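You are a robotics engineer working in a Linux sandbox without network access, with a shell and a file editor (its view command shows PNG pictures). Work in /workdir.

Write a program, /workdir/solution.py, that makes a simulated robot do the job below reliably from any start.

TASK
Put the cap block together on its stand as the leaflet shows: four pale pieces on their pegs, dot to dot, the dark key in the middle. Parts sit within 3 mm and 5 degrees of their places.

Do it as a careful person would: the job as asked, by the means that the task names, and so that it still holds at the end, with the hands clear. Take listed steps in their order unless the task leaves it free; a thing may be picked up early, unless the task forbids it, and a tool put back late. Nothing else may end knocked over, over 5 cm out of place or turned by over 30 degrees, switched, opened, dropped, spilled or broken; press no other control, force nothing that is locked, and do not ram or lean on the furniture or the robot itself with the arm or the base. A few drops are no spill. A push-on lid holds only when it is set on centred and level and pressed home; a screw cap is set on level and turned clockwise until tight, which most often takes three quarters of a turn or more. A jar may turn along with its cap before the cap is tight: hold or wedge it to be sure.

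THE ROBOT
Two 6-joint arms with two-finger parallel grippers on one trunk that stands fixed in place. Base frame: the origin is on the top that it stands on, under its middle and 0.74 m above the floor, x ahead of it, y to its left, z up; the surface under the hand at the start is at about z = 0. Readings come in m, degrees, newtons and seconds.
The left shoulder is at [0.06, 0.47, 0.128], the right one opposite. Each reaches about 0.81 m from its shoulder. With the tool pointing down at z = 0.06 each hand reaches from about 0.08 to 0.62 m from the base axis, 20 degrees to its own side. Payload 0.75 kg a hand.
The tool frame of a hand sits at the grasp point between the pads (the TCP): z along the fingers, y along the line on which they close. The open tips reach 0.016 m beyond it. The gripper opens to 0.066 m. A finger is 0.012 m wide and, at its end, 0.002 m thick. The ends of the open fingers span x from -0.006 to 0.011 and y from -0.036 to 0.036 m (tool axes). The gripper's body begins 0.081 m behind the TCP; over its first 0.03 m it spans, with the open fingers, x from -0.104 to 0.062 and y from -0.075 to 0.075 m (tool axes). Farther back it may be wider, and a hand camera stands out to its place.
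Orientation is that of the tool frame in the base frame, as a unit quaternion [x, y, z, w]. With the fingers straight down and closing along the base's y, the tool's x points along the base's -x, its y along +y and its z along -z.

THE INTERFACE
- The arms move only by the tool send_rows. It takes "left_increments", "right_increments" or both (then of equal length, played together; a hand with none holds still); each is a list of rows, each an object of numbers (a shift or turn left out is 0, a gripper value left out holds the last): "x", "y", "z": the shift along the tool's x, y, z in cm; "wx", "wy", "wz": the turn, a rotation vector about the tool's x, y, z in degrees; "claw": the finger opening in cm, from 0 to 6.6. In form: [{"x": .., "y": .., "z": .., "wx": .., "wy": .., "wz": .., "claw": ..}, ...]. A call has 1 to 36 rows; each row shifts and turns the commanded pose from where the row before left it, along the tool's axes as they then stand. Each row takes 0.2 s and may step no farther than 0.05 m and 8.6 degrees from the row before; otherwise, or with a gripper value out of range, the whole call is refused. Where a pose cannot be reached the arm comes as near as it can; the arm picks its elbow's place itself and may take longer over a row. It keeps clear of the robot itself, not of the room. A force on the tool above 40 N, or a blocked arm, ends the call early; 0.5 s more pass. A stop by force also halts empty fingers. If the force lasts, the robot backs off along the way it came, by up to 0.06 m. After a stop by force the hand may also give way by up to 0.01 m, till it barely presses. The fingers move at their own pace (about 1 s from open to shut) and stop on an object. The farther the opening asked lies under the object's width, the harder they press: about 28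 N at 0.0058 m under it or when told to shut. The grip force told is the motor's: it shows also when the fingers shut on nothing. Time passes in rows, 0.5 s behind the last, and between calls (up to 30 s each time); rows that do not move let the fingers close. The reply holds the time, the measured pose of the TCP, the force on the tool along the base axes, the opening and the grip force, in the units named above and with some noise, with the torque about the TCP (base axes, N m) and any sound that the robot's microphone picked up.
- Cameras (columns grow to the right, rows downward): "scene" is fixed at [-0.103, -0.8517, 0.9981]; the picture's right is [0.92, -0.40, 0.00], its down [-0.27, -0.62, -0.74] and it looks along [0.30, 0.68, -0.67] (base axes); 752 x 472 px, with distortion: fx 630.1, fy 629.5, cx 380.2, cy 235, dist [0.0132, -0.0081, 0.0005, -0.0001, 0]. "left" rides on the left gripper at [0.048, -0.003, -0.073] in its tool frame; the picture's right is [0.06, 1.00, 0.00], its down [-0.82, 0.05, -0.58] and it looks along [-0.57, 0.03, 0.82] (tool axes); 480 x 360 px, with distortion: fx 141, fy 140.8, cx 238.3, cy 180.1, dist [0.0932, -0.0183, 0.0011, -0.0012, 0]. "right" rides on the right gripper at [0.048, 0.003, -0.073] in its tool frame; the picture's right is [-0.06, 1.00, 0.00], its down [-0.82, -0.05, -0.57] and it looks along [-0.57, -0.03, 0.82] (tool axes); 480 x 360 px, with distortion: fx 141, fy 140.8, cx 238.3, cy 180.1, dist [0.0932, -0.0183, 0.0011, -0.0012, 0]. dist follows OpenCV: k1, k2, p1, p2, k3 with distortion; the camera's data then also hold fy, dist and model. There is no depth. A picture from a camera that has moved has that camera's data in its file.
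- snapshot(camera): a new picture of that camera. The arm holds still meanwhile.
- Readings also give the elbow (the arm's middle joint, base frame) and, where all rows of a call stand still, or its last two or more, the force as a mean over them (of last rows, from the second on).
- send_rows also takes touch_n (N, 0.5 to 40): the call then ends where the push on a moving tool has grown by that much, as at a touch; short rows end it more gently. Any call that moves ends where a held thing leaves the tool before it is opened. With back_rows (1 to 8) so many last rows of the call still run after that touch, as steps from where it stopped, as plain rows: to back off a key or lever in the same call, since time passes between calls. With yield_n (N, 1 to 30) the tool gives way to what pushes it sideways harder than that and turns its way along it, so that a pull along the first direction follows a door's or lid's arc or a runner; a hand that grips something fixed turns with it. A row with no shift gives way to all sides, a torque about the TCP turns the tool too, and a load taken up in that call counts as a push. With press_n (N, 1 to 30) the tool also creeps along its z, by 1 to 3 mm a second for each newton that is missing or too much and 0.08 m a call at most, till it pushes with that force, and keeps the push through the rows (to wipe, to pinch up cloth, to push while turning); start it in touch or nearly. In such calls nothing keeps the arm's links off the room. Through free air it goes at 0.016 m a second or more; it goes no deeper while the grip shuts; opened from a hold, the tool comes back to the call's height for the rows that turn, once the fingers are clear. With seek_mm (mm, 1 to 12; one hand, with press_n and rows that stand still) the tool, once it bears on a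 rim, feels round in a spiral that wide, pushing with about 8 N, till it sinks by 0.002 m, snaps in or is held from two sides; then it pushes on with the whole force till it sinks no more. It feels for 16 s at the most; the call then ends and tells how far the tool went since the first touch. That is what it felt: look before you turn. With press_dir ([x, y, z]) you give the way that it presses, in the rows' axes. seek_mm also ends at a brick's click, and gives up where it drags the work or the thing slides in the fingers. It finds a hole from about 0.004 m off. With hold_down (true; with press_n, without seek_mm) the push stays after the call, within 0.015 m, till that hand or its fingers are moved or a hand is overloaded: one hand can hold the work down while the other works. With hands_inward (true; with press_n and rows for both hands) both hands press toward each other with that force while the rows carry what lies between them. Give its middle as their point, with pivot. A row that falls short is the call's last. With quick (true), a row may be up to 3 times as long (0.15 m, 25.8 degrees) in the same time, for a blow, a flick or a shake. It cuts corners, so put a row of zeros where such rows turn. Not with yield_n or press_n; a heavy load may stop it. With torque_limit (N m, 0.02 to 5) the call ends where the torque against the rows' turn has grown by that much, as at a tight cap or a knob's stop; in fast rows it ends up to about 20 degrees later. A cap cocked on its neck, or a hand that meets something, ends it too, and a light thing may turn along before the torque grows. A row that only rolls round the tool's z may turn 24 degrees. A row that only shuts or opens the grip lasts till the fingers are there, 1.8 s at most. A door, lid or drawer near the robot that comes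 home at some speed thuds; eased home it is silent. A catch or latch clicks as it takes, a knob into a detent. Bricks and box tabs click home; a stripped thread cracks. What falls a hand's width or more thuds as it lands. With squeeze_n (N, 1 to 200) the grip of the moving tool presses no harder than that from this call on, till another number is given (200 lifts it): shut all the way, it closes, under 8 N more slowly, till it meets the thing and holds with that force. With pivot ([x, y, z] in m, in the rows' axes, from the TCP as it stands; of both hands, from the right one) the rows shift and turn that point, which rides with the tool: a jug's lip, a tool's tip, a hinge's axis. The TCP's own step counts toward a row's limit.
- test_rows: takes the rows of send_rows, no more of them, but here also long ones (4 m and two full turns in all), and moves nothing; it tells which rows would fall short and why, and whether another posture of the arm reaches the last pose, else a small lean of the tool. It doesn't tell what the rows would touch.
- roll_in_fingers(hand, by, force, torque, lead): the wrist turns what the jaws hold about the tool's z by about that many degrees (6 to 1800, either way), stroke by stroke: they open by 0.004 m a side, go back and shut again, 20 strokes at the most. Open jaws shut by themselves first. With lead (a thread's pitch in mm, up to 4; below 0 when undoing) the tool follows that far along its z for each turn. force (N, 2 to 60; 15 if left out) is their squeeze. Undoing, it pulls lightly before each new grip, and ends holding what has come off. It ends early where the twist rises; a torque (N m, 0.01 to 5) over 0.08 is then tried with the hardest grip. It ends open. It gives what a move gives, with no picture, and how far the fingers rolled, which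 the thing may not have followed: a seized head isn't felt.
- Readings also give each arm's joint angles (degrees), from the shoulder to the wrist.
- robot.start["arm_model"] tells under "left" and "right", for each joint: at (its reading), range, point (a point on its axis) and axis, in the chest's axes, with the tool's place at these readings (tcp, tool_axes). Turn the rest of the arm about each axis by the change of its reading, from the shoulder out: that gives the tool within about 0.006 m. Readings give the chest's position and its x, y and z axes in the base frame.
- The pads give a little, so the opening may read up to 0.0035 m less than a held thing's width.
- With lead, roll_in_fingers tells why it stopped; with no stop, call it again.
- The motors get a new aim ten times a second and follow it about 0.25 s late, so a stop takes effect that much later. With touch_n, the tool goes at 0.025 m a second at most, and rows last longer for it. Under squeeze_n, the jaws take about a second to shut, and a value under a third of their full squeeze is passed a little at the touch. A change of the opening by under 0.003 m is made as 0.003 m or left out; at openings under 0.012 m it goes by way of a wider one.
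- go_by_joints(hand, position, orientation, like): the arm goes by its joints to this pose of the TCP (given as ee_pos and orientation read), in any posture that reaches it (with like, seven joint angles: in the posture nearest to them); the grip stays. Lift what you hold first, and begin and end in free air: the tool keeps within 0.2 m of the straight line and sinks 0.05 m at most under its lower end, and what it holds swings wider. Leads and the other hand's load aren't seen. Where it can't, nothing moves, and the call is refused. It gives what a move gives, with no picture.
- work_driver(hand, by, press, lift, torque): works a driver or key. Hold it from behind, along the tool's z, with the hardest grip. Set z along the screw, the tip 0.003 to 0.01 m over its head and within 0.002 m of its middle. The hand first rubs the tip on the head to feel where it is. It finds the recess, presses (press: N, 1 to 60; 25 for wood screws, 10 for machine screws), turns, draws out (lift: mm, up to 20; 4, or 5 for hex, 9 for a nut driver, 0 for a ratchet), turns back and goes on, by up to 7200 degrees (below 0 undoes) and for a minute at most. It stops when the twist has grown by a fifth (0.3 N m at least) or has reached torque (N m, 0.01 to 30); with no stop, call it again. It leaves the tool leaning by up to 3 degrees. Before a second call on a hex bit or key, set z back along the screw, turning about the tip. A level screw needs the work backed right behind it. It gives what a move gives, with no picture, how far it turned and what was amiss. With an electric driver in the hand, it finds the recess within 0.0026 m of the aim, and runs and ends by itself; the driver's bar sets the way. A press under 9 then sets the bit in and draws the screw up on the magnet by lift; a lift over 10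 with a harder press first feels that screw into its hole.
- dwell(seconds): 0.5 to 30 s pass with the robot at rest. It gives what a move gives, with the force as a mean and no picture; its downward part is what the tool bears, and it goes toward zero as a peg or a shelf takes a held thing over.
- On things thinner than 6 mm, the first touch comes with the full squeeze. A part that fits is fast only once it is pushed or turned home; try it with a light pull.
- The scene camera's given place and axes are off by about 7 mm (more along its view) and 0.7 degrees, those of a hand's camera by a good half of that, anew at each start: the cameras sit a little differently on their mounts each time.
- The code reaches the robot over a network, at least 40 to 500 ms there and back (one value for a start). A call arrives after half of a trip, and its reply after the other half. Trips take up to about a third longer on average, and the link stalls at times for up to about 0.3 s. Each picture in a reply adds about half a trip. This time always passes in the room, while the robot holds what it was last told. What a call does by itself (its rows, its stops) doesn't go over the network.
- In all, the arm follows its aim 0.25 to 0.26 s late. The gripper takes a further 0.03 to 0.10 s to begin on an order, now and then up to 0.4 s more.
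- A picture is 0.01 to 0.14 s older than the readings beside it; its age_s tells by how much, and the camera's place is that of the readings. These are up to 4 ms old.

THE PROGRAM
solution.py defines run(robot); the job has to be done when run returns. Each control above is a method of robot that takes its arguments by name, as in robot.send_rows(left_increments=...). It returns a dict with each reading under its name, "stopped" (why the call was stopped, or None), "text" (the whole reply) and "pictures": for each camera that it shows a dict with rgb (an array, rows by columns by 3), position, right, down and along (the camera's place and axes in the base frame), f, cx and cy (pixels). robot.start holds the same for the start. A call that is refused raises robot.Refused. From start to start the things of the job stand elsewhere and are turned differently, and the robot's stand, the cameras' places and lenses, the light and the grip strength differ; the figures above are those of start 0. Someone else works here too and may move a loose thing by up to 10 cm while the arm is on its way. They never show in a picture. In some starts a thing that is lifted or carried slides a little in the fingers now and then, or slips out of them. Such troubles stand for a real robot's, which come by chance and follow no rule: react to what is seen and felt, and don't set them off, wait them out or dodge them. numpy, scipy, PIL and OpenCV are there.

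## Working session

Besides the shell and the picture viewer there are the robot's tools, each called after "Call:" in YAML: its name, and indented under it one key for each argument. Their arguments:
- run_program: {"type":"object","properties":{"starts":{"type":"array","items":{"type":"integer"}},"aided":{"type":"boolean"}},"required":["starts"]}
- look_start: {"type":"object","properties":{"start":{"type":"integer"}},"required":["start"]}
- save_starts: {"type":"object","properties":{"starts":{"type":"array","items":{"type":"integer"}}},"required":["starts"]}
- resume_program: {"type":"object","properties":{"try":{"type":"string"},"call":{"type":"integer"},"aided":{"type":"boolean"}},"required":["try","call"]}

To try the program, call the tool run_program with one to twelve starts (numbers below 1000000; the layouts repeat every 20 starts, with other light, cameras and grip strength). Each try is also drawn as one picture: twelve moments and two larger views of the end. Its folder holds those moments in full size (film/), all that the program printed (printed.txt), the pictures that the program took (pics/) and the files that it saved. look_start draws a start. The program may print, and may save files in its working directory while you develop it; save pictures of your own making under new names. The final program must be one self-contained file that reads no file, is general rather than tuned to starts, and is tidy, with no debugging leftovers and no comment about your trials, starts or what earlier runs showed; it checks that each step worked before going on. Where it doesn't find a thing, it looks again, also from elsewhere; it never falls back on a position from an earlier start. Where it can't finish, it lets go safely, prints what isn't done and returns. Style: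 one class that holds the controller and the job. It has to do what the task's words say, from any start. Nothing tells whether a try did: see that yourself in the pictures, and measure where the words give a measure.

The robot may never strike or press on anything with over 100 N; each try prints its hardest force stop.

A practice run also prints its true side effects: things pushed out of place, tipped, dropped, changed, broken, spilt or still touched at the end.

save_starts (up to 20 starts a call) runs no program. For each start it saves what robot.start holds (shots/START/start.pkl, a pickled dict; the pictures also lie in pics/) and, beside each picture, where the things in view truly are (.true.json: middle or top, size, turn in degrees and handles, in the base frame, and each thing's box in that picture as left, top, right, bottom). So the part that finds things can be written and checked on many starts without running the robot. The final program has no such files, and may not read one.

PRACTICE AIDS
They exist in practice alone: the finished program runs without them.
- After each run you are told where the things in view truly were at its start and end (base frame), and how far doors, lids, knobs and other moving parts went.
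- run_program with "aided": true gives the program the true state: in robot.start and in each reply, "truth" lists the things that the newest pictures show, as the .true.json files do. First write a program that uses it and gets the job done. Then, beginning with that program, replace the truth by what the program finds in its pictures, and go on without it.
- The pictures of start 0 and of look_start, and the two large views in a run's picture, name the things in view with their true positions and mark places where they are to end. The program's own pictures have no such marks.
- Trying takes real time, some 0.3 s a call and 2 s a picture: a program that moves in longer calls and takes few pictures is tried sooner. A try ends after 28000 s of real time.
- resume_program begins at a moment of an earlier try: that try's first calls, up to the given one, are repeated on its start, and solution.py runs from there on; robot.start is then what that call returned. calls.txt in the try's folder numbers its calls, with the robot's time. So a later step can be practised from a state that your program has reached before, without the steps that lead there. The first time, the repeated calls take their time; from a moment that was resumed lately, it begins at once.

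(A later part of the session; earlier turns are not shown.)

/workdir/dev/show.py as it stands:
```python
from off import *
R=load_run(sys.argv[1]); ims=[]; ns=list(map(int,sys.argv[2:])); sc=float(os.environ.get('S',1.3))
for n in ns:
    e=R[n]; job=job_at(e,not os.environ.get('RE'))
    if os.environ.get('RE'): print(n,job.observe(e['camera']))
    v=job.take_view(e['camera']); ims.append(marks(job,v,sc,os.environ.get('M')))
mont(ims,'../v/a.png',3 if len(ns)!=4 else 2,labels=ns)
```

```bash
cd /workdir/runs/008_start0; grep -E "PLAN|PICK|INSERT|LETGO|FEEL|STOP|TEXT|FIND|found|ROUTE|fingers.* 0 | T at" printed.txt | sed 's/array//g; s/ at \[[^]]*\] miss/ miss/' | cut -c1-190; cd ../../dev; S=1.3 python3 show.py 008 213 217 210
```

```text
  found stand [331.57  27.03  50.  ] [-0.   -0.   -1.22]
  found brow [185.53 215.84  43.39] [ 0.    0.   26.63]
  found green side [440.53 105.83  42.98] [ 0.    0.   99.79]
  found black side [379.7  389.43  42.97] [ 0.    0.   53.06]
  found key [494.43 244.06  43.66] [ -0.     0.   -82.96]
  found nape [ 225.22 -229.39   42.82] [ 0.    0.   87.31]
PLAN brow [187.95 208.64  43.44] ('left', 'toolz', ([ 0.,  0., -1.]), 'toolx', ([-1.,  0.,  0.]), 'at', ([-55.,   0.,  47.]), False)
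  #36 fingers left 0 0.0484 27.9
PICK brow True
  #46 t133 drive l T miss [-0.    0.91  1.88] [-0.21 -0.1   0.09] F[ 0. -2.  1.]  brow blk [0.07 0.73 7.88] [-0.21 -0.1   0.09]
  #47 t134 drive l T miss [-0.42  0.71  2.82] [-0.45 -0.2   0.05] F[ 2. -2.  1.]  brow blk [-0.26  0.36  1.81] [-0.45 -0.2   0.05]
  #48 t136 drive l T miss [-0.14 -0.1   5.64] [-0.56 -0.32 -0.08] F[-1.  3.  7.]  brow blk [ 0.11 -0.54  0.63] [-0.56 -0.32 -0.08]
INSERT brow True
  #50 t139 drive l T miss [ 0.17 -0.17  0.02] [ 0.02 -0.05 -0.02] F[0. 0. 2.]  brow blk [-0.1  -0.69  0.44] [-0.53  0.02 -0.1 ]
LETGO brow blk [-0.14 -0.14  0.44] [ 0.06 -0.04 -0.12] misfit 0.59
PLAN nape [ 226.82 -231.96   42.86] ('right', 'toolz', ([ 0.37,  0.  , -0.93]), 'toolx', ([ 0.93, -0.  ,  0.37]), 'at', ([53.,  0., 47.]), False)
  #64 fingers right 0 0.0484 27.9
PICK nape True
  #76 t204 drive r T miss [0.5  0.72 5.23] [ 0.37 -0.38  0.14] F[ 0. -0.  0.]  nape blk [ 0.81  1.03 11.27] [ 0.37 -0.38  0.14]
  #77 t206 drive r T miss [0.88 0.54 4.7 ] [ 0.26 -0.26  0.17] F[1. 1. 0.]  nape blk [1.09 0.76 3.73] [ 0.26 -0.26  0.17]
  #78 t207 drive r T miss [0.96 0.58 7.01] [ 0.29 -0.37  0.07] F[-1.  0.  2.]  nape blk [1.25 0.82 2.05] [ 0.29 -0.37  0.07]
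  #79 t209 drive r T miss [ 0.92  0.96 10.06] [ 0.18 -0.72  0.07] F[-2. -0. 11.]  nape blk [1.5  1.11 0.13] [ 0.18 -0.72  0.07]
INSERT nape True
  #81 t212 drive r T miss [0.36 0.54 0.16] [ 0.05  0.02 -0.07] F[-3. -4. -0.]  nape blk [0.94 1.08 0.49] [ 0.13 -0.29  0.02]
LETGO nape blk [ 0.29 -0.33  0.37] [-0.61 -0.14  0.23] misfit 0.84
PLAN green side [445.49 101.86  42.92] ('left', 'toolz', ([ 0.,  0., -1.]), 'toolx', ([ 1., -0.,  0.]), 'at', ([28., 51., 50.]), (([0.38, 0.24, 0.  ]), ([  0.,   0., 135.])))
  #95 fingers left 0 0.0466 28.1
  #97 t254 drive l T miss [-0.53  2.34 -3.15] [0.07 0.36 0.23] F[-6.  5. -2.]  
PICK green side True
  #103 t272 drive l T miss [ 2.93 -1.27  4.14] [-0.59 -0.51  0.43] F[-1.  0.  8.]  
  #104 t274 drive l T miss [-0.01  0.1  -0.09] [-0.21  0.17  0.57] F[-0. -0.  4.]  
LETGO green side blk [  5.58 123.92 -49.79] [  0.03   0.   135.75] misfit 272.64
PLAN green side [343.66 198.73  43.  ] ('left', 'toolz', ([ 0.,  0., -1.]), 'toolx', ([ 1., -0.,  0.]), 'at', ([ 0., 51., 50.]), False)
  #117 fingers left 0 0.0516 27.9
PICK green side True
  #128 t323 drive l T miss [1.82 0.21 8.44] [-0.32 -0.22  0.07] F[-1.  3. 16.]  green side blk [ 2.02  0.43 14.44] [-0.32 -0.22  0.07]
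  STOP stopped in row 3 (left hand): it sank and bears again, or is held from two sides; the commanded pose is now th
  TEXT the left tool went since the first touch: [-0.0001, 0.0002, -0.0147]
  #131 FEEL t 328.2 green side blk [ 1.37  1.38 -0.17] [-0.64 -0.15  0.03]
INSERT green side True
  #133 t331 drive l T miss [ 0.47 -0.52 -0.16] [-0.02  0.06  0.05] F[ 3. -3.  3.]  green side blk [ 1.37  0.55 -0.21] [-0.69  0.    0.05]
LETGO green side blk [ 0.99  1.34 -0.23] [-0.16  0.13 -0.36] misfit 2.24
PLAN black side [382.94 383.72  43.04] ('left', 'toolz', ([ 0.,  0., -1.]), 'toolx', ([-1.,  0.,  0.]), 'at', ([  0., -51.,  50.]), (([0.19, 0.08, 0.  ]), ([ -0.,  -0., -90.])))
  #146 fingers left 0 0.0504 27.6
PICK black side True
  #154 t385 drive l T miss [-0.18  0.01  3.93] [ 0.07 -0.19  0.07] F[-2.  3. 16.]  
  #155 t386 drive l T miss [0. 0. 0.] [0. 0. 0.] F[-0. -0.  8.]  
LETGO black side blk [-200.28  109.08  -49.77] [ -0.02   0.03 -90.04] misfit 281.2
PLAN black side [138.98  80.73  42.96] ('right', 'toolz', ([ 0.,  0., -1.]), 'toolx', ([ 1., -0.,  0.]), 'at', ([  0., -51.,  50.]), False)
  #172 fingers right 0 0.05 27.6
PICK black side True
  #184 t451 drive r T miss [ 0.78 -0.07 -1.41] [-0.06 -0.15 -0.01] F[ 1.  1. -1.]  black side blk [ 0.92 -0.62  4.59] [-0.06 -0.15 -0.01]
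  #185 t452 drive r T miss [ 1.07 -0.03  2.31] [ 0.06 -0.26  0.02] F[ 1.  1. 11.]  black side blk [1.31 0.02 1.3 ] [ 0.06 -0.26  0.02]
INSERT black side True
  #187 t455 drive r T miss [ 0.43  0.78 -0.12] [ 0.08 -0.05 -0.04] F[-1. -2.  3.]  black side blk [1.38 0.37 0.68] [ 0.37 -0.23 -0.15]
LETGO black side blk [ 0.47 -0.02  0.09] [0.26 0.01 0.01] misfit 0.67
PLAN key [500.61 241.57  43.65] ('left', 'toolz', ([ 0.24,  0.  , -0.97]), 'toolx', ([-0.97,  0.  , -0.24]), 'at', ([ 0.,  0., 80.]), False)
  #201 fingers left 0 0.0484 27.8
PICK key True
  #211 t512 drive l T miss [ 0.12 -0.49  1.9 ] [-0.02  0.   -0.23] F[ 5. -9.  3.]  key blk [ 0.12 -0.51 80.22] [-0.02  0.   -0.23]
  #212 t515 drive l T miss [ 0.08 -0.14  1.53] [-0.11  0.04 -0.07] F[ 4. -8. -0.]  key blk [ 0.03 -0.28 30.48] [-0.11  0.04 -0.07]
INSERT key True
  #214 t518 drive l T miss [-0.04  0.1   0.24] [-0.15 -0.07  0.11] F[ 2. -4. -2.]  key blk [-0.05 -0.22 30.77] [-0.13 -0.26 -0.05]
LETGO key blk [-1.8  -0.16  5.05] [-0.11 -0.62  0.15] misfit 5.99
PLAN key [337.42  23.35  98.54] None
```

View /workdir/v/a.png

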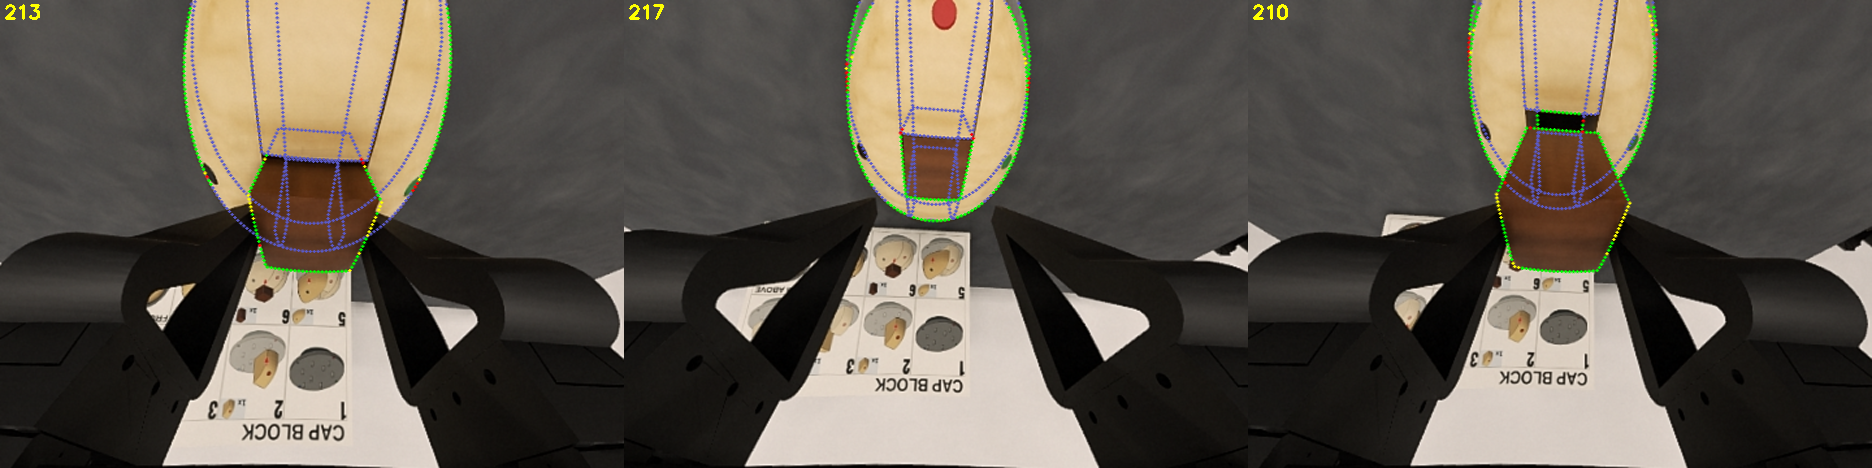

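```bash
cd /workdir; ls; cat build.sh; cat src/a_head.py
```

```text
build.sh
dev
pics
runs
shots
solution.py
src
start0
v
#!/bin/bash
cd /workdir
if [ "$1" = final ]; then cat src/[a-d]_*.py > solution.py; else cat src/[a-d]_*.py dev/dbg.py > solution.py; fi
python3 -c "import ast;ast.parse(open('/workdir/solution.py').read())" && wc -l solution.py
"""Puts the cap block together: brow, nape, both sides and then the key.

One Kalman filter holds the arms' calibration and the poses of the stand and the pieces. Every
picture corrects it, by matching the outlines of the known shapes. All pieces are described in
the frame of the finished block (origin in the middle of the stand's top, x toward the nape, y
toward the green dot), so a piece is home when its frame coincides with the stand's.
"""
from itertools import product
from types import SimpleNamespace

import cv2
import numpy as np
from scipy.spatial import ConvexHull
from scipy.spatial.transform import Rotation

DEG = np.pi / 180
PIECES = ("brow", "nape", "green side", "black side", "key")
THINGS = ("stand",) + PIECES
SIDE = {"left": 1, "right": -1}

# The block and its stand (m).
HEIGHT = 0.08732
HALF_WIDTH = 0.0246
SLOT_FOOT, SLOT_SLOPE = 0.0182, 0.0985
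STAND_TOP = 0.05
PEG_TOP = 0.015

# The arms.
JOINT_RANGE = DEG * np.array([[-170, 170], [-98, 66], [24, 172], [-170, 170], [8, 122], [-170, 170]])
UPPER_ARM, FOREARM, HAND_LENGTH = np.array([0.0596, 0, 0.3]), 0.3, 0.1997
OPEN = 0.066
DOWN = np.diag([-1.0, 1.0, -1.0])
SAG = DEG * np.array([0, -1.0, -0.45, 0, 0, 0])
FRICTION = DEG * np.array([0.13, 0.6, 0.38, 0.15, 0.15, 0.15])

# Where the fingers hold each piece, and where it waits before it is let down into its place.
GRIP_POINT = {"brow": (-0.055, 0, 0.047), "nape": (0.053, 0, 0.047), "green side": (0, 0.051, 0.05),
              "black side": (0, -0.051, 0.05), "key": (0, 0, 0.08)}
STAGING = {"brow": (0, 0, 0.04), "nape": (0, 0, 0.04), "green side": (0, 0.022, 0.04),
           "black side": (0, -0.022, 0.04), "key": (0, 0, HEIGHT + 0.022)}

# Six filter states belong to each of these: a hand's joint offsets, or a frame's turn and shift.
STATES = ([hand + part for hand in SIDE for part in ("", " base", " camera")]
          + ["scene camera"] + list(THINGS))
SLOT = {name: slice(6 * i, 6 * i + 6) for i, name in enumerate(STATES)}


def turn(x=0.0, y=0.0, z=0.0):
    return cv2.Rodrigues(np.array([x, y, z], float))[0]


def turn_vector(matrix):
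    return Rotation.from_matrix(matrix[:3, :3]).as_rotvec()


def pose(rotation=np.eye(3), position=(0, 0, 0)):
    result = np.eye(4)
    result[:3, :3], result[:3, 3] = rotation, position
    return result


def shift(x=0.0, y=0.0, z=0.0):
    return pose(position=(x, y, z))


def invert(frame):
    return pose(frame[:3, :3].T, -frame[:3, :3].T @ frame[:3, 3])


def apply(frame, points):
    return np.asarray(points) @ frame[:3, :3].T + frame[:3, 3]


def unit(vectors):
    return vectors / np.maximum(np.linalg.norm(vectors, axis=-1, keepdims=True), 1e-12)


def spread(degrees, millimetres):
    """Variances of a frame's turn and shift."""
    return np.diag(np.r_[np.ones(3) * degrees * DEG, np.ones(3) * millimetres / 1000] ** 2)


def arm_frames(hand, joints):
    """Tool pose at these joint angles, and the twist that each joint gives."""
    swivel = np.array([0.0, 0.0, -SIDE[hand]])
    hinge = np.array([0.0, 1.0, 0.0])
    links = ((0.06, 0.47 * SIDE[hand], 0.128), 0, UPPER_ARM, (0, 0, FOREARM), 0, 0)
    frame, twists = np.eye(4), []
    for link, axis, angle in zip(links, (swivel, hinge, hinge, swivel, hinge, swivel), joints):
        frame = frame @ pose(turn(*axis * angle), link)
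        axis = frame[:3, :3] @ axis
        twists.append(np.r_[axis, np.cross(frame[:3, 3], axis)])
    return frame @ shift(z=HAND_LENGTH), np.array(twists).T


def arm_joints(hand, tool):
    """Joint angles for a tool pose; out of reach, the elbow comes out straight."""
    wrist = apply(tool, (0, 0, -HAND_LENGTH)) - (0.06, 0.47 * SIDE[hand], 0.128)
    upper, crook = np.linalg.norm(UPPER_ARM), np.arctan2(UPPER_ARM[0], UPPER_ARM[2])
    bend = np.arccos(np.clip((wrist @ wrist - upper ** 2 - FOREARM ** 2) / (2 * upper * FOREARM), -1, 1))
    waist = np.arctan2(wrist[1], wrist[0])
    shoulder = (np.arctan2(np.hypot(*wrist[:2]), wrist[2]) - crook
                - np.arctan2(FOREARM * np.sin(bend), upper + FOREARM * np.cos(bend)))
    rest = (turn(z=waist) @ turn(y=shoulder + bend + crook)).T @ tool[:3, :3]
    sign = -SIDE[hand]
    return np.array([sign * waist, shoulder, bend + crook, sign * np.arctan2(rest[1, 2], rest[0, 2]),
                     np.arccos(np.clip(rest[2, 2], -1, 1)), sign * np.arctan2(rest[2, 1], -rest[2, 0])])


def reachable(joints):
    return bool(np.all((joints > JOINT_RANGE[:, 0]) & (joints < JOINT_RANGE[:, 1])))


def gap(first, second):
    """Distance and angle between two poses."""
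    return np.linalg.norm(first[:3, 3] - second[:3, 3]), np.linalg.norm(turn_vector(invert(first) @ second))


def rows_between(start, end):
    """Rows that take the commanded pose from one place to the next within the step limits."""
    length, angle = gap(start, end)
    count = int(max(length / 0.045, angle / (8 * DEG))) + 1
    step = invert(start) @ end
    spin = turn_vector(step) / count
    return [dict(zip(("x", "y", "z", "wx", "wy", "wz"),
                     np.r_[100 * turn(*-spin * i) @ step[:3, 3] / count, spin / DEG].tolist()))
            for i in range(count)]


def finger_points(opening):
    """Points on both fingers, in the tool's frame."""
    return np.array([(0.002 + x * min(0.006 + 0.3 * back, 0.025), side * (opening / 2 + y * (0.003 + 0.36 * back)),
                      0.016 - back)
                     for back, x, y, side in product(np.linspace(0, 0.08, 9), (-1, 0, 1), (0, 1), (-1, 1))])


def body_points():
    """Points on the gripper's rail, its two camera housings and the wrist, in the tool's frame."""
    rail = product((-0.027, 0, 0.027), np.linspace(-0.076, 0.076, 9), (-0.081, -0.125))
    front = product((0.045, 0.064), (-0.02, 0, 0.02), (-0.07, -0.1))
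    back = product((-0.05, -0.08, -0.106), (-0.026, 0, 0.026), (-0.098, -0.14))
    return np.r_[list(rail), list(front), list(back), ring(0.05, 0.05, -0.17, 8), ring(0.05, 0.05, -0.22, 8)]


def cut(points, plane):
    """Corners of a convex body's part behind the plane (normal, offset)."""
    triangles = ConvexHull(points).simplices
    height = points @ plane[:3] + plane[3]
    a, b = triangles.ravel(), np.roll(triangles, 1, axis=1).ravel()
    a, b = a[height[a] * height[b] < 0], b[height[a] * height[b] < 0]
    share = (height[a] / (height[a] - height[b]))[:, None]
    points = np.r_[points[height <= 0], points[a] + share * (points[b] - points[a])]
    return points[ConvexHull(points).vertices]


def solid(corners, normals=np.empty((0, 3))):
    """Planes that enclose these points closely."""
    directions = [d for d in product((-1, -0.4, 0, 0.4, 1), repeat=3) if np.abs(d).max() == 1]
    normals = unit(np.r_[directions, normals])
    return np.c_[normals, -(corners @ normals.T).max(0)]


def distance(planes, points):
    """Lower bound of each point's distance from a solid; negative inside."""
    return (points @ planes[:, :3].T + planes[:, 3]).max(-1)


def ring(a, b, z=0.0, count=32):
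    angles = np.arange(count) * 2 * np.pi / count
    return np.c_[a * np.cos(angles), b * np.sin(angles), np.full(count, z)]


def dot(colour, centre, normal, radius):
    normal = unit(np.array(normal, float))
    across = np.linalg.svd(normal[None])[2][1:]
    return SimpleNamespace(colour=colour, centre=np.array(centre), normal=normal, radius=radius,
                           corners=centre + ring(radius, radius)[:, :2] @ across)


def make_grips(name):
    """Tool poses in a piece's frame, across its flat sides; each with a cost for being off its middle."""
    along = (0, 0.015, -0.015, 0.028, -0.028) if "side" in name else (0,) if name == "key" else (0, 0.012, -0.012)
    return [(shift(x, 0, z) @ pose(turn(y=lean * DEG) @ turn(z=flip) @ DOWN, GRIP_POINT[name]), 40 * abs(x) + 60 * z)
            for x, z, lean, flip in product(along, (0, 0.007) if "side" in name else (0,),
                                            (0, 7, -7, 14, -14, 22, -22, 30, -30, 38, -38, 46, -46), (0, np.pi))]


def make_shapes():
    """The stand's top and the five pieces, which are cut from one dome."""
    level, angle = np.meshgrid(np.sin(np.linspace(0, np.pi / 2, 24)), np.arange(96) * np.pi / 48)
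    radius = (1 - level ** 3.539) ** (1 / 2.566)
    dome = np.stack([0.09532 * radius * np.cos(angle) - 0.00612 * level - 0.00037 * level ** 2,
                     0.07797 * radius * np.sin(angle) * (1 + 0.0434 * np.cos(angle)),
                     HEIGHT * level], -1).reshape(-1, 3)
    strip = [(0, 1, 0, -HALF_WIDTH), (0, -1, 0, -HALF_WIDTH)]
    cuts = {"brow": strip + [(1, 0, SLOT_SLOPE, SLOT_FOOT)],
            "nape": strip + [(-1, 0, SLOT_SLOPE, SLOT_FOOT)],
            "green side": [(0, -1, 0, HALF_WIDTH)],
            "black side": [(0, 1, 0, HALF_WIDTH)],
            "key": strip + [(s, 0, -SLOT_SLOPE, 0.0003 - SLOT_FOOT) for s in (1, -1)]}
    dots = {"brow": [dot("red", (-0.0777, 0, 0.0709), (-0.62, 0, 0.79), 0.0064)],
            "nape": [dot("blue", (0.0679, 0, 0.071), (0.57, 0, 0.82), 0.0064)],
            "green side": [dot("green", (-0.0053, 0.05925, 0.0712), (0, 0.67, 0.74), 0.0064)],
            "black side": [dot("black", (-0.0053, -0.05925, 0.0712), (0, -0.67, 0.74), 0.0064)],
            "key": []}
    joint_gaps = {"brow": (0, 0, 0), "nape": (0.001, 0, 0), "green side": (0, 0, 0), "black side": (0, 0, 0),
                  "key": (0.0005, 0, 0)}
    top = ring(0.10665, 0.08965, -0.0012)
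    shapes = {"stand": SimpleNamespace(
        corners=top, centre=np.zeros(3), paint="grey", planes=solid(np.r_[top, top - (0, 0, 0.012)]),
        dots=[dot(colour, (x, y, 0.0), (0, 0, 1), 0.0045) for colour, x, y in
              (("red", -0.1016, 0), ("blue", 0.1016, 0), ("green", 0, 0.0847), ("black", 0, -0.0847))])}
    for name in PIECES:
        corners, planes = dome, np.array(cuts[name], float)
        for plane in planes:
            corners = cut(corners, plane)
        corners = corners + joint_gaps[name]
        for mark in dots[name]:
            mark.centre, mark.corners = mark.centre + joint_gaps[name], mark.corners + joint_gaps[name]
        planes = solid(corners, planes[:, :3])
        low, high = corners.min(0), corners.max(0)
        grid = np.array(list(product(*(np.linspace(a, b, int((b - a) / 0.015) + 2) for a, b in zip(low, high)))))
        skin = np.r_[corners[np.unique((corners @ planes[:, :3].T).argmax(0))],
                     grid[np.abs(distance(planes, grid) + 0.002) < 0.003]]
        shapes[name] = SimpleNamespace(corners=corners, centre=(low + high) / 2, planes=planes, skin=skin,
                                       paint="dark" if name == "key" else "pale", dots=dots[name],
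                                       grips=make_grips(name))
    return shapes


def camera_pose(picture):
    u, _, vt = np.linalg.svd(np.array([picture["right"], picture["down"], picture["along"]], float).T)
    return pose(u @ vt, picture["position"])


def make_view(camera, picture):
    """A picture with its lens, balanced colours and a mask for each paint."""
    rgb = np.asarray(picture["rgb"], np.float32)
    smooth = cv2.GaussianBlur(rgb, (0, 0), 0.7) + 4
    total = smooth.sum(2)
    lit = (total > 90) & (total < 700)
    smooth /= 3 * np.median(smooth[lit] / total[lit, None], axis=0)
    red, green, blue = cv2.split(smooth)
    warmth, hue = (red - blue) / (red + blue), (green - blue) / np.maximum(red - blue, 1)
    masks = {"pale": (warmth > 0.07) & (hue > 0.5) & (hue < 1.05) & (red > 45),
             "dark": (warmth > 0.14) & (hue > 0.05) & (hue <= 0.5) & (red > 20),
             "grey": (np.abs(warmth) < 0.09) & (green > 100)}
    lens = np.array([[picture["f"], 0, picture["cx"]], [0, picture.get("fy", picture["f"]), picture["cy"]],
                     [0, 0, 1]], float)
    return SimpleNamespace(camera=camera, rgb=rgb, balanced=smooth, lens=lens, f=lens[0, 0],
                           distortion=np.array(picture.get("dist", np.zeros(5)), float),
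                           field=1.2 * np.hypot(*lens[:2, 2]) / lens[0, 0],
                           masks={paint: mask.astype(np.float32) for paint, mask in masks.items()},
                           covered=np.zeros(total.shape, np.float32))


def to_pixels(view, rays):
    """Pixels of rays given as (x / z, y / z); rays far outside the field are drawn in to its rim."""
    rays = rays * np.minimum(1, view.field / np.maximum(np.linalg.norm(rays, axis=-1, keepdims=True), 1e-9))
    x, y = rays[..., 0], rays[..., 1]
    k1, k2, p1, p2, k3 = view.distortion
    r2 = x * x + y * y
    gain = 1 + r2 * (k1 + r2 * (k2 + r2 * k3))
    bent = np.stack([x * gain + 2 * p1 * x * y + p2 * (r2 + 2 * x * x),
                     y * gain + 2 * p2 * x * y + p1 * (r2 + 2 * y * y)], -1)
    return bent * np.diag(view.lens)[:2] + view.lens[:2, 2]


def to_ray(view, pixel):
    ray = cv2.undistortPoints(np.array([[pixel]], float), view.lens, view.distortion)
    return np.r_[ray.ravel(), 1]


def sample(image, pixels):
    pixels = pixels.astype(np.float32).reshape(len(pixels), -1, 2)
    return cv2.remap(image, pixels, None, cv2.INTER_LINEAR, borderMode=cv2.BORDER_REPLICATE)


def outline(view, corners):
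    """Evenly spaced points on the outline of a convex body, given in the camera's frame."""
    corners = corners[corners[:, 2] > 0.01]
    if len(corners) < 3:
        return None
    rays = corners[:, :2] / corners[:, 2:]
    first = cv2.convexHull(rays.astype(np.float32), returnPoints=False)[:, 0]
    second = np.roll(first, -1)
    sides = rays[second] - rays[first]
    ends = np.r_[0, np.cumsum(np.linalg.norm(sides, axis=1))]
    along = np.linspace(0, ends[-1], int(np.clip(ends[-1] * view.f / 3, 12, 400)), endpoint=False)
    side = np.searchsorted(ends, along, "right") - 1
    share = ((along - ends[side]) / np.maximum(np.diff(ends)[side], 1e-12))[:, None]
    a, b = corners[first[side]], corners[second[side]]
    near, far = (1 - share) / a[:, 2:], share / b[:, 2:]
    points = (a * near + b * far) / (near + far)
    rays, tangents = points[:, :2] / points[:, 2:], unit(sides[side])
    normals = tangents[:, ::-1] * (1, -1)
    pixels = to_pixels(view, rays)
    outward = unit(to_pixels(view, rays + 1e-4 * tangents) - pixels)[:, ::-1] * (1, -1)
    scale = ((to_pixels(view, rays + 1e-4 * normals) - pixels) * outward).sum(1) / 1e-4
    inside = ((pixels > 4) & (pixels < np.array(view.covered.shape[::-1]) - 5)).all(1)
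    return SimpleNamespace(points=points, rays=rays, normals=normals, pixels=pixels, outward=outward,
                           scale=scale, inside=inside)


def find_edges(view, mask, pixels, outward, reach):
    """How far outward of each pixel the mask ends, and whether it does so within reach."""
    steps = np.arange(-reach - 3, reach + 3.01, 0.5)
    sums = np.cumsum(sample(mask, pixels[:, None] + outward[:, None] * steps[:, None]), axis=1)
    sums = np.pad(sums, ((0, 0), (1, 0)))
    at = np.arange(6, len(steps) - 6)
    drop = (sums[:, at] - sums[:, at - 6] - sums[:, at + 7] + sums[:, at + 1]) / 6
    best = (drop - 0.25 * np.abs(steps[at]) / reach).argmax(1)
    offsets, found = steps[at][best], drop[np.arange(len(best)), best] > 0.5
    if reach <= 4:
        steps = np.arange(-3.5, 3.51, 0.25)
        for _ in range(2):
            colours = sample(view.rgb, pixels[:, None] + outward[:, None] * (offsets[:, None] + steps)[..., None])
            contrast = colours[:, 2:7].mean(1) - colours[:, -7:-2].mean(1)
            slope = ((colours[:, 3:-5] - colours[:, 5:-3]) * contrast[:, None]).sum(2)
            slope = np.maximum(slope - 0.3 * slope.max(1, keepdims=True), 0)
            offsets = offsets + slope @ steps[4:-4] / (slope.sum(1) + 1e-9)
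        found &= np.linalg.norm(contrast, axis=1) > 20
    return offsets, found


def entry_depth(planes, eye, points, margin):
    """Where the rays from the eye enter a solid, in units of each point's distance; inf if they miss."""
    height = planes[:, :3] @ eye + planes[:, 3] - margin
    rate = (points - eye) @ planes[:, :3].T
    depth = -height / np.where(rate == 0, 1e-12, rate)
    enter, leave = np.where(rate < 0, depth, -np.inf).max(1), np.where(rate >= 0, depth, np.inf).min(1)
    return np.where((enter < leave) & (leave > 0), enter, np.inf)


def colour_name(rgb):
    red, green, blue = rgb
    if red > 1.6 * green:
        return "red"
    if blue > 1.15 * red and blue > 1.1 * green:
        return "blue"
    if green > 1.08 * red:
        return "green"
    return "black" if red < 90 else None


def slide(image, polygon):
    """Best match of a filled polygon near its place in a padded mask: score and shift in pixels."""
    corner = np.floor(polygon.min(0)).astype(int) - 4
    size = np.ceil(polygon.max(0)).astype(int) + 5 - corner
    inner = cv2.fillPoly(np.zeros(size[::-1], np.float32), [np.int32(np.round(polygon - corner))], 1)
    rim = cv2.dilate(inner, np.ones((7, 7))) - inner
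    play = size // 3
    area = cv2.warpAffine(image, np.c_[np.eye(2), play - corner], tuple(int(v) for v in size + 2 * play),
                          flags=cv2.INTER_NEAREST, borderValue=0.5)
    _, score, _, at = cv2.minMaxLoc(cv2.matchTemplate(area, inner / inner.sum() - rim / rim.sum(), cv2.TM_CCORR))
    return score, np.array(at) - play
```

```bash
cd /workdir; cat src/b_vision.py
```

```text
class CapBlockJob:
    """The estimator, the arms' controller and the job."""

    def __init__(self, robot):
        self.robot = robot
        self.shapes = make_shapes()
        self.random = np.random.default_rng(0)
        self.reply, self.joints = robot.start, {}
        self.command, self.sag, self.heading = {}, {}, {}
        self.value = {"scene camera": camera_pose(robot.start["pictures"]["scene"])}
        self.parent = {name: None for name in STATES}
        self.covariance = np.zeros((6 * len(STATES),) * 2)
        self.loosen("scene camera", spread(0.7, 8))
        self.mount, self.doubted, self.working = {}, set(), None
        self.body = body_points()
        for hand in SIDE:
            tool = self.read_tool(hand)
            self.joints[hand] = arm_joints(hand, tool)
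            self.mount[hand] = invert(tool) @ camera_pose(robot.start["pictures"][hand])
            self.value.update({hand: np.zeros(6), hand + " base": pose(), hand + " camera": self.mount[hand]})
            self.parent[hand + " camera"] = hand
            self.loosen(hand, np.diag((np.array([1, 0.6, 0.8, 4, 3, 3]) * DEG) ** 2))
            self.loosen(hand + " base", spread(0.4, np.array([6, 6, 2])))
            self.loosen(hand + " camera", spread(0.4, 4))

    # ---- What is believed -------------------------------------------------------------------

    def read_tool(self, hand):
        return pose(Rotation.from_quat(self.reply[hand + "_orientation"]).as_matrix(), self.reply[hand + "_ee_pos"])

    def opening(self, hand):
        return self.reply[hand + "_grip_width"]

    def pivot(self, name):
        """The point of a frame about which its uncertainty turns."""
        if name.endswith("base"):
            return np.array([0.06, 0.47 * SIDE[name.split()[0]], 0.0])
        return self.shapes[name].centre if name in THINGS else np.zeros(3)

    def frame(self, name):
        """A frame's pose in the base frame, and its twist for a unit of each filter state."""
        if name is None:
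            return pose(), np.zeros((6, len(self.covariance)))
        if name in SIDE:
            above, twists = self.frame(name + " base")
            tool, twists[:, SLOT[name]] = arm_frames(name, self.joints[name] + self.value[name])
            return above @ tool, twists
        above, twists = self.frame(self.parent[name])
        place, axes = above @ self.value[name], above[:3, :3]
        lever = np.cross(apply(place, self.pivot(name)), axes.T).T
        twists[:, SLOT[name]] = np.block([[axes, np.zeros((3, 3))], [lever, axes]])
        return place, twists

    def where(self, name):
        return self.frame(name)[0]

    def known(self):
        return [name for name in THINGS if name in self.value]

    def held(self, hand):
        return next((name for name in PIECES if self.parent[name] == hand), None)

    def loosen(self, name, variance):
        self.covariance = self.covariance.copy()
        self.covariance[SLOT[name], SLOT[name]] += variance

    def assume(self, name, parent, place, variance):
        """Forgets what was known of a thing and starts anew from this pose."""
        self.parent[name], self.value[name] = parent, place
        keep = np.ones(len(self.covariance))
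        keep[SLOT[name]] = 0
        self.covariance = self.covariance * np.outer(keep, keep)
        self.loosen(name, variance)

    def attach(self, name, parent):
        """Lets a thing ride with another frame from now on."""
        place, twists = self.frame(name)
        above, carried = self.frame(parent)
        self.parent[name], self.value[name] = parent, invert(above) @ place
        change = np.eye(len(self.covariance))
        change[SLOT[name]] = np.linalg.solve(self.frame(name)[1][:, SLOT[name]], twists - carried)
        self.covariance = change @ self.covariance @ change.T

    def belief(self):
        return dict(self.value), dict(self.parent), self.covariance

    def restore(self, belief):
        self.value, self.parent, self.covariance = dict(belief[0]), dict(belief[1]), belief[2]

    def correct(self, values, state):
        """Sets the believed values to these, corrected by a filter state."""
        for name, value in values.items():
            step = state[SLOT[name]]
            if name in SIDE:
                self.value[name] = value + step
            else:
                centre = apply(value, self.pivot(name))
                self.value[name] = pose(turn(*step[:3]), centre + step[3:]) @ shift(*-centre) @ value

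    # ---- Seeing -----------------------------------------------------------------------------

    def take_view(self, camera):
        picture = self.robot.snapshot(camera=camera)["pictures"][camera]
        view = make_view(camera, picture)
        if camera in SIDE:
            joints = arm_joints(camera, camera_pose(picture) @ invert(self.mount[camera]))
            self.joints[camera] = joints
            self.loosen(camera, np.eye(6) * (0.03 * DEG) ** 2)
            tips = apply(invert(self.value[camera + " camera"]),
                         [(0.008, s * self.opening(camera) / 2, 0.016) for s in (-1, 1)])
            for tip, out in zip(to_pixels(view, tips[:, :2] / tips[:, 2:]), (-1, 1)):
                finger = tip + np.array([(0, 0), (300, 0), (300, 250), (75, 250)]) * (out, 1)
                cv2.fillPoly(view.covered, [np.int32(finger)], 1)
            view.covered = cv2.dilate(view.covered, np.ones((17, 17)))
        return view

    def in_sight(self, view, name, points, pixels, on_outline):
        """Which of a thing's points no finger hides, and no other thing hides or blends with."""
        free = sample(view.covered, pixels)[:, 0] == 0
        if view.camera in SIDE:
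            across = apply(invert(self.where(view.camera)), points)[:, 1]
            free |= np.abs(across) < self.opening(view.camera) / 2 + 0.004
        eye = self.where(view.camera + " camera")[:3, 3]
        for other in set(self.known()) - {name}:
            inward, shape = invert(self.where(other)), self.shapes[other]
            blends = on_outline and shape.paint == self.shapes[name].paint
            depth = entry_depth(shape.planes, apply(inward, eye), apply(inward, points), 0.002 if blends else -0.001)
            free &= depth > (1e6 if blends else 1)
        return free

    def visible_dots(self, view, name):
        """A thing's dots that face the camera, each with its pixel and its radius in pixels."""
        place, result = self.where(name), []
        local = invert(self.where(view.camera + " camera")) @ place
        for mark in self.shapes[name].dots:
            centre = apply(local, mark.centre)
            if centre[2] > 0.02 and local[:3, :3] @ mark.normal @ unit(centre) < -0.35:
                pixel = to_pixels(view, centre[None, :2] / centre[2])
                inside = np.all((pixel > 2) & (pixel < np.array(view.covered.shape[::-1]) - 3))
                if inside and self.in_sight(view, name, apply(place, mark.centre[None]), pixel, False)[0]:
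                    result.append((mark, pixel, mark.radius * view.f / centre[2]))
        return result

    def match(self, view, name, limit):
        """Compares a thing's outline with the picture: misses in pixels, their noise and their gradients."""
        shape = self.shapes[name]
        (camera, camera_twists), (place, twists) = self.frame(view.camera + " camera"), self.frame(name)
        twists, local, mask = twists - camera_twists, invert(camera) @ place, view.masks[shape.paint]
        parts = [(shape.corners, mask, True)]
        if limit <= 4:
            parts += [(mark.corners, 1 - mask, False) for mark, _, size in self.visible_dots(view, name) if size > 4]
        result = SimpleNamespace(misses=[], noise=[], gradients=[], tested=0, hits=0, seen=0.0, reach=0.0)
        for corners, mask, on_outline in parts:
            line = outline(view, apply(local, corners))
            if line is None or not line.inside.any():
                continue
            points, depth = apply(camera, line.points), line.points[:, 2]
            usable = line.inside & self.in_sight(view, name, points, line.pixels, on_outline)
            if not usable.any():
                continue
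            push = np.c_[line.normals, -(line.normals * line.rays).sum(1)] * (line.scale / depth)[:, None]
            push = push @ camera[:3, :3].T
            gradients = np.c_[np.cross(points, push), push] @ twists
            doubt = np.sqrt(((gradients[usable] @ self.covariance) * gradients[usable]).sum(1).mean())
            reach = min(limit, max(3.0, 3 * doubt))
            misses, found = find_edges(view, mask, line.pixels, line.outward, reach)
            misses += 0.12 if shape.paint == "dark" else -0.1
            found &= usable & (sample(view.covered, line.pixels + line.outward * misses[:, None])[:, 0]
                               <= sample(view.covered, line.pixels)[:, 0])
            noise = np.hypot(max(0.4, (reach - 2) / 3), 0.0002 * line.scale / depth)
            result.misses.append(misses[found])
            result.noise.append(noise[found])
            result.gradients.append(gradients[found])
            if on_outline:
                result.tested, result.seen, result.reach = usable.sum(), usable.mean(), reach
                result.hits = (found & (np.abs(misses) < 2.5 * noise)).sum()
        result.share = result.hits / max(result.tested, 1)
        return result

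    def fit(self, view, names, state=None):
        """Corrects the belief by a picture, from coarse to fine, and tells how well each thing matched."""
        values, identity = dict(self.value), np.eye(len(self.covariance))
        state = np.zeros(len(identity)) if state is None else state
        limit, fine_rounds, covariance = 40.0, 0, self.covariance
        while True:
            self.correct(values, state)
            matches = {name: self.match(view, name, limit) for name in names}
            if fine_rounds == 2 or not any(m.misses for m in matches.values()):
                self.covariance = (covariance + covariance.T) / 2
                return matches
            misses, noise, gradients = (np.concatenate(sum((getattr(m, key) for m in matches.values()), []))
                                        for key in ("misses", "noise", "gradients"))
            wanted = misses + gradients @ state
            for _ in range(4):
                weighted = gradients.T / (noise ** 2 + (wanted - gradients @ state) ** 2)
                covariance = np.linalg.solve(identity + self.covariance @ weighted @ gradients, self.covariance)
                state = covariance @ weighted @ wanted
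            fine_rounds += limit <= 3
            limit = max(3.0, 0.72 * max(m.reach for m in matches.values()))

    def fit_widely(self, view, names, tries):
        """Fits from several starting points within the uncertainty, until all the things match."""
        before, best = self.belief(), None
        for attempt in range(tries):
            state = self.random.multivariate_normal(np.zeros(len(before[2])), before[2], check_valid="ignore")
            self.restore(before)
            matches = self.fit(view, names, state * (attempt > 0))
            hits, tested = (sum(getattr(m, key) for m in matches.values()) for key in ("hits", "tested"))
            if best is None or hits > best[0]:
                best = hits, self.belief(), matches
            if hits >= 0.7 * tested:
                break
        self.restore(best[1])
        return best[2]

    def guesses(self, view, name):
        """Poses on the table at which a thing would explain an unclaimed patch of its paint, best first."""
        shape, camera = self.shapes[name], self.where(view.camera + " camera")
        inward, unknown = invert(camera), view.covered.copy()
        for other in set(self.known()) - self.doubted - {name}:
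            line = outline(view, apply(inward @ self.where(other), self.shapes[other].corners))
            if line and (self.shapes[other].paint == shape.paint or self.parent[other] in SIDE):
                cv2.fillPoly(unknown, [np.int32(line.pixels + 2 * line.outward)], 1)
        image = np.where(unknown > 0, np.float32(0.5), view.masks[shape.paint])
        patches = cv2.morphologyEx(np.uint8(image == 1), cv2.MORPH_OPEN, np.ones((3, 3)))
        _, _, boxes, middles = cv2.connectedComponentsWithStats(patches)
        found = []
        for pixel, yaw in product(middles[1:][boxes[1:, 4] > 50], np.arange(0, 360, 15) * DEG):
            rotation, height = turn(z=yaw), STAND_TOP if name == "stand" else shape.centre[2]
            for last in (False, True):
                ray = camera[:3, :3] @ to_ray(view, pixel)
                centre = camera[:3, 3] + ray * (height - camera[2, 3]) / min(ray[2], -1e-6)
                place = pose(rotation, centre) @ shift(*-shape.centre)
                line = outline(view, apply(inward @ place, shape.corners))
                if not (line and -0.1 < centre[0] < 0.7 and abs(centre[1]) < 0.6):
                    break
                score, move = slide(image, line.pixels)
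                pixel = pixel + move
                if score < 0.35:
                    break
                if last:
                    found.append((score, place))
        return [place for _, place in sorted(found, key=lambda item: -item[0])]

    def search(self, view, name):
        """Looks for a thing all over the picture; the belief changes only if it is found."""
        before, best = self.belief(), None
        for place in self.guesses(view, name)[:10]:
            self.restore(before)
            self.assume(name, None, place, spread(np.array([0.02, 0.02, 10]), np.array([12, 12, 0.1])))
            match = self.fit(view, [name])[name]
            right = [colour_name(sample(view.balanced, pixel)[0, 0]) == mark.colour
                     for mark, pixel, _ in self.visible_dots(view, name)]
            identified = name == "key" or np.mean(right or [0]) > 0.6
            if identified and match.share > 0.7 and match.seen > 0.45 and (best is None or match.hits > best[0]):
                best = match.hits, self.belief()
        self.restore(best[1] if best else before)
        return best is not None

    def refit(self, view, name):
        """Fits a piece that matches poorly both as it was and as if shifted; tells whether either holds."""
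        before = self.belief()
        best, belief = self.fit(view, [name])[name], self.belief()
        self.restore(before)
        self.loosen(name, spread(4, 5) if self.parent[name] else spread(np.array([0, 0, 4]), np.array([5, 5, 0])))
        shifted = self.fit_widely(view, [name], 8 if self.parent[name] else 1)[name]
        if shifted.hits > best.hits + 0.12 * best.tested and shifted.share > 0.65:
            best, belief = shifted, self.belief()
        self.restore(belief if best.share > 0.55 else before)
        return best.share > 0.55

    def observe(self, camera):
        """Takes a picture and updates the belief; returns the things that it confirms."""
        view = self.take_view(camera)
        if camera in SIDE and self.held(camera):
            self.loosen(self.held(camera), spread(0.2, 0.2))
        before, names = self.belief(), [name for name in self.known() if name not in self.doubted]
        uncalibrated = camera in SIDE and np.diag(self.covariance)[SLOT[camera]].max() > (2 * DEG) ** 2
        matches = self.fit_widely(view, names, 12 if uncalibrated else 1)
        shown = [name for name in names if matches[name].tested >= 15]
        suspects = [name for name in shown if matches[name].share < (0.5 if name == "stand" else 0.85)]
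        if suspects:
            self.restore(before)
            self.fit(view, [name for name in names if name not in suspects])
        strays = [name for name in suspects if name == "stand" or not self.refit(view, name)]
        confirmed = set(shown) - set(strays)
        for name in THINGS:
            loose = name in strays and name != "stand" and self.parent[name] not in SIDE
            if (loose or name not in names) and self.search(view, name):
                confirmed.add(name)
                self.doubted.discard(name)
        return confirmed
```

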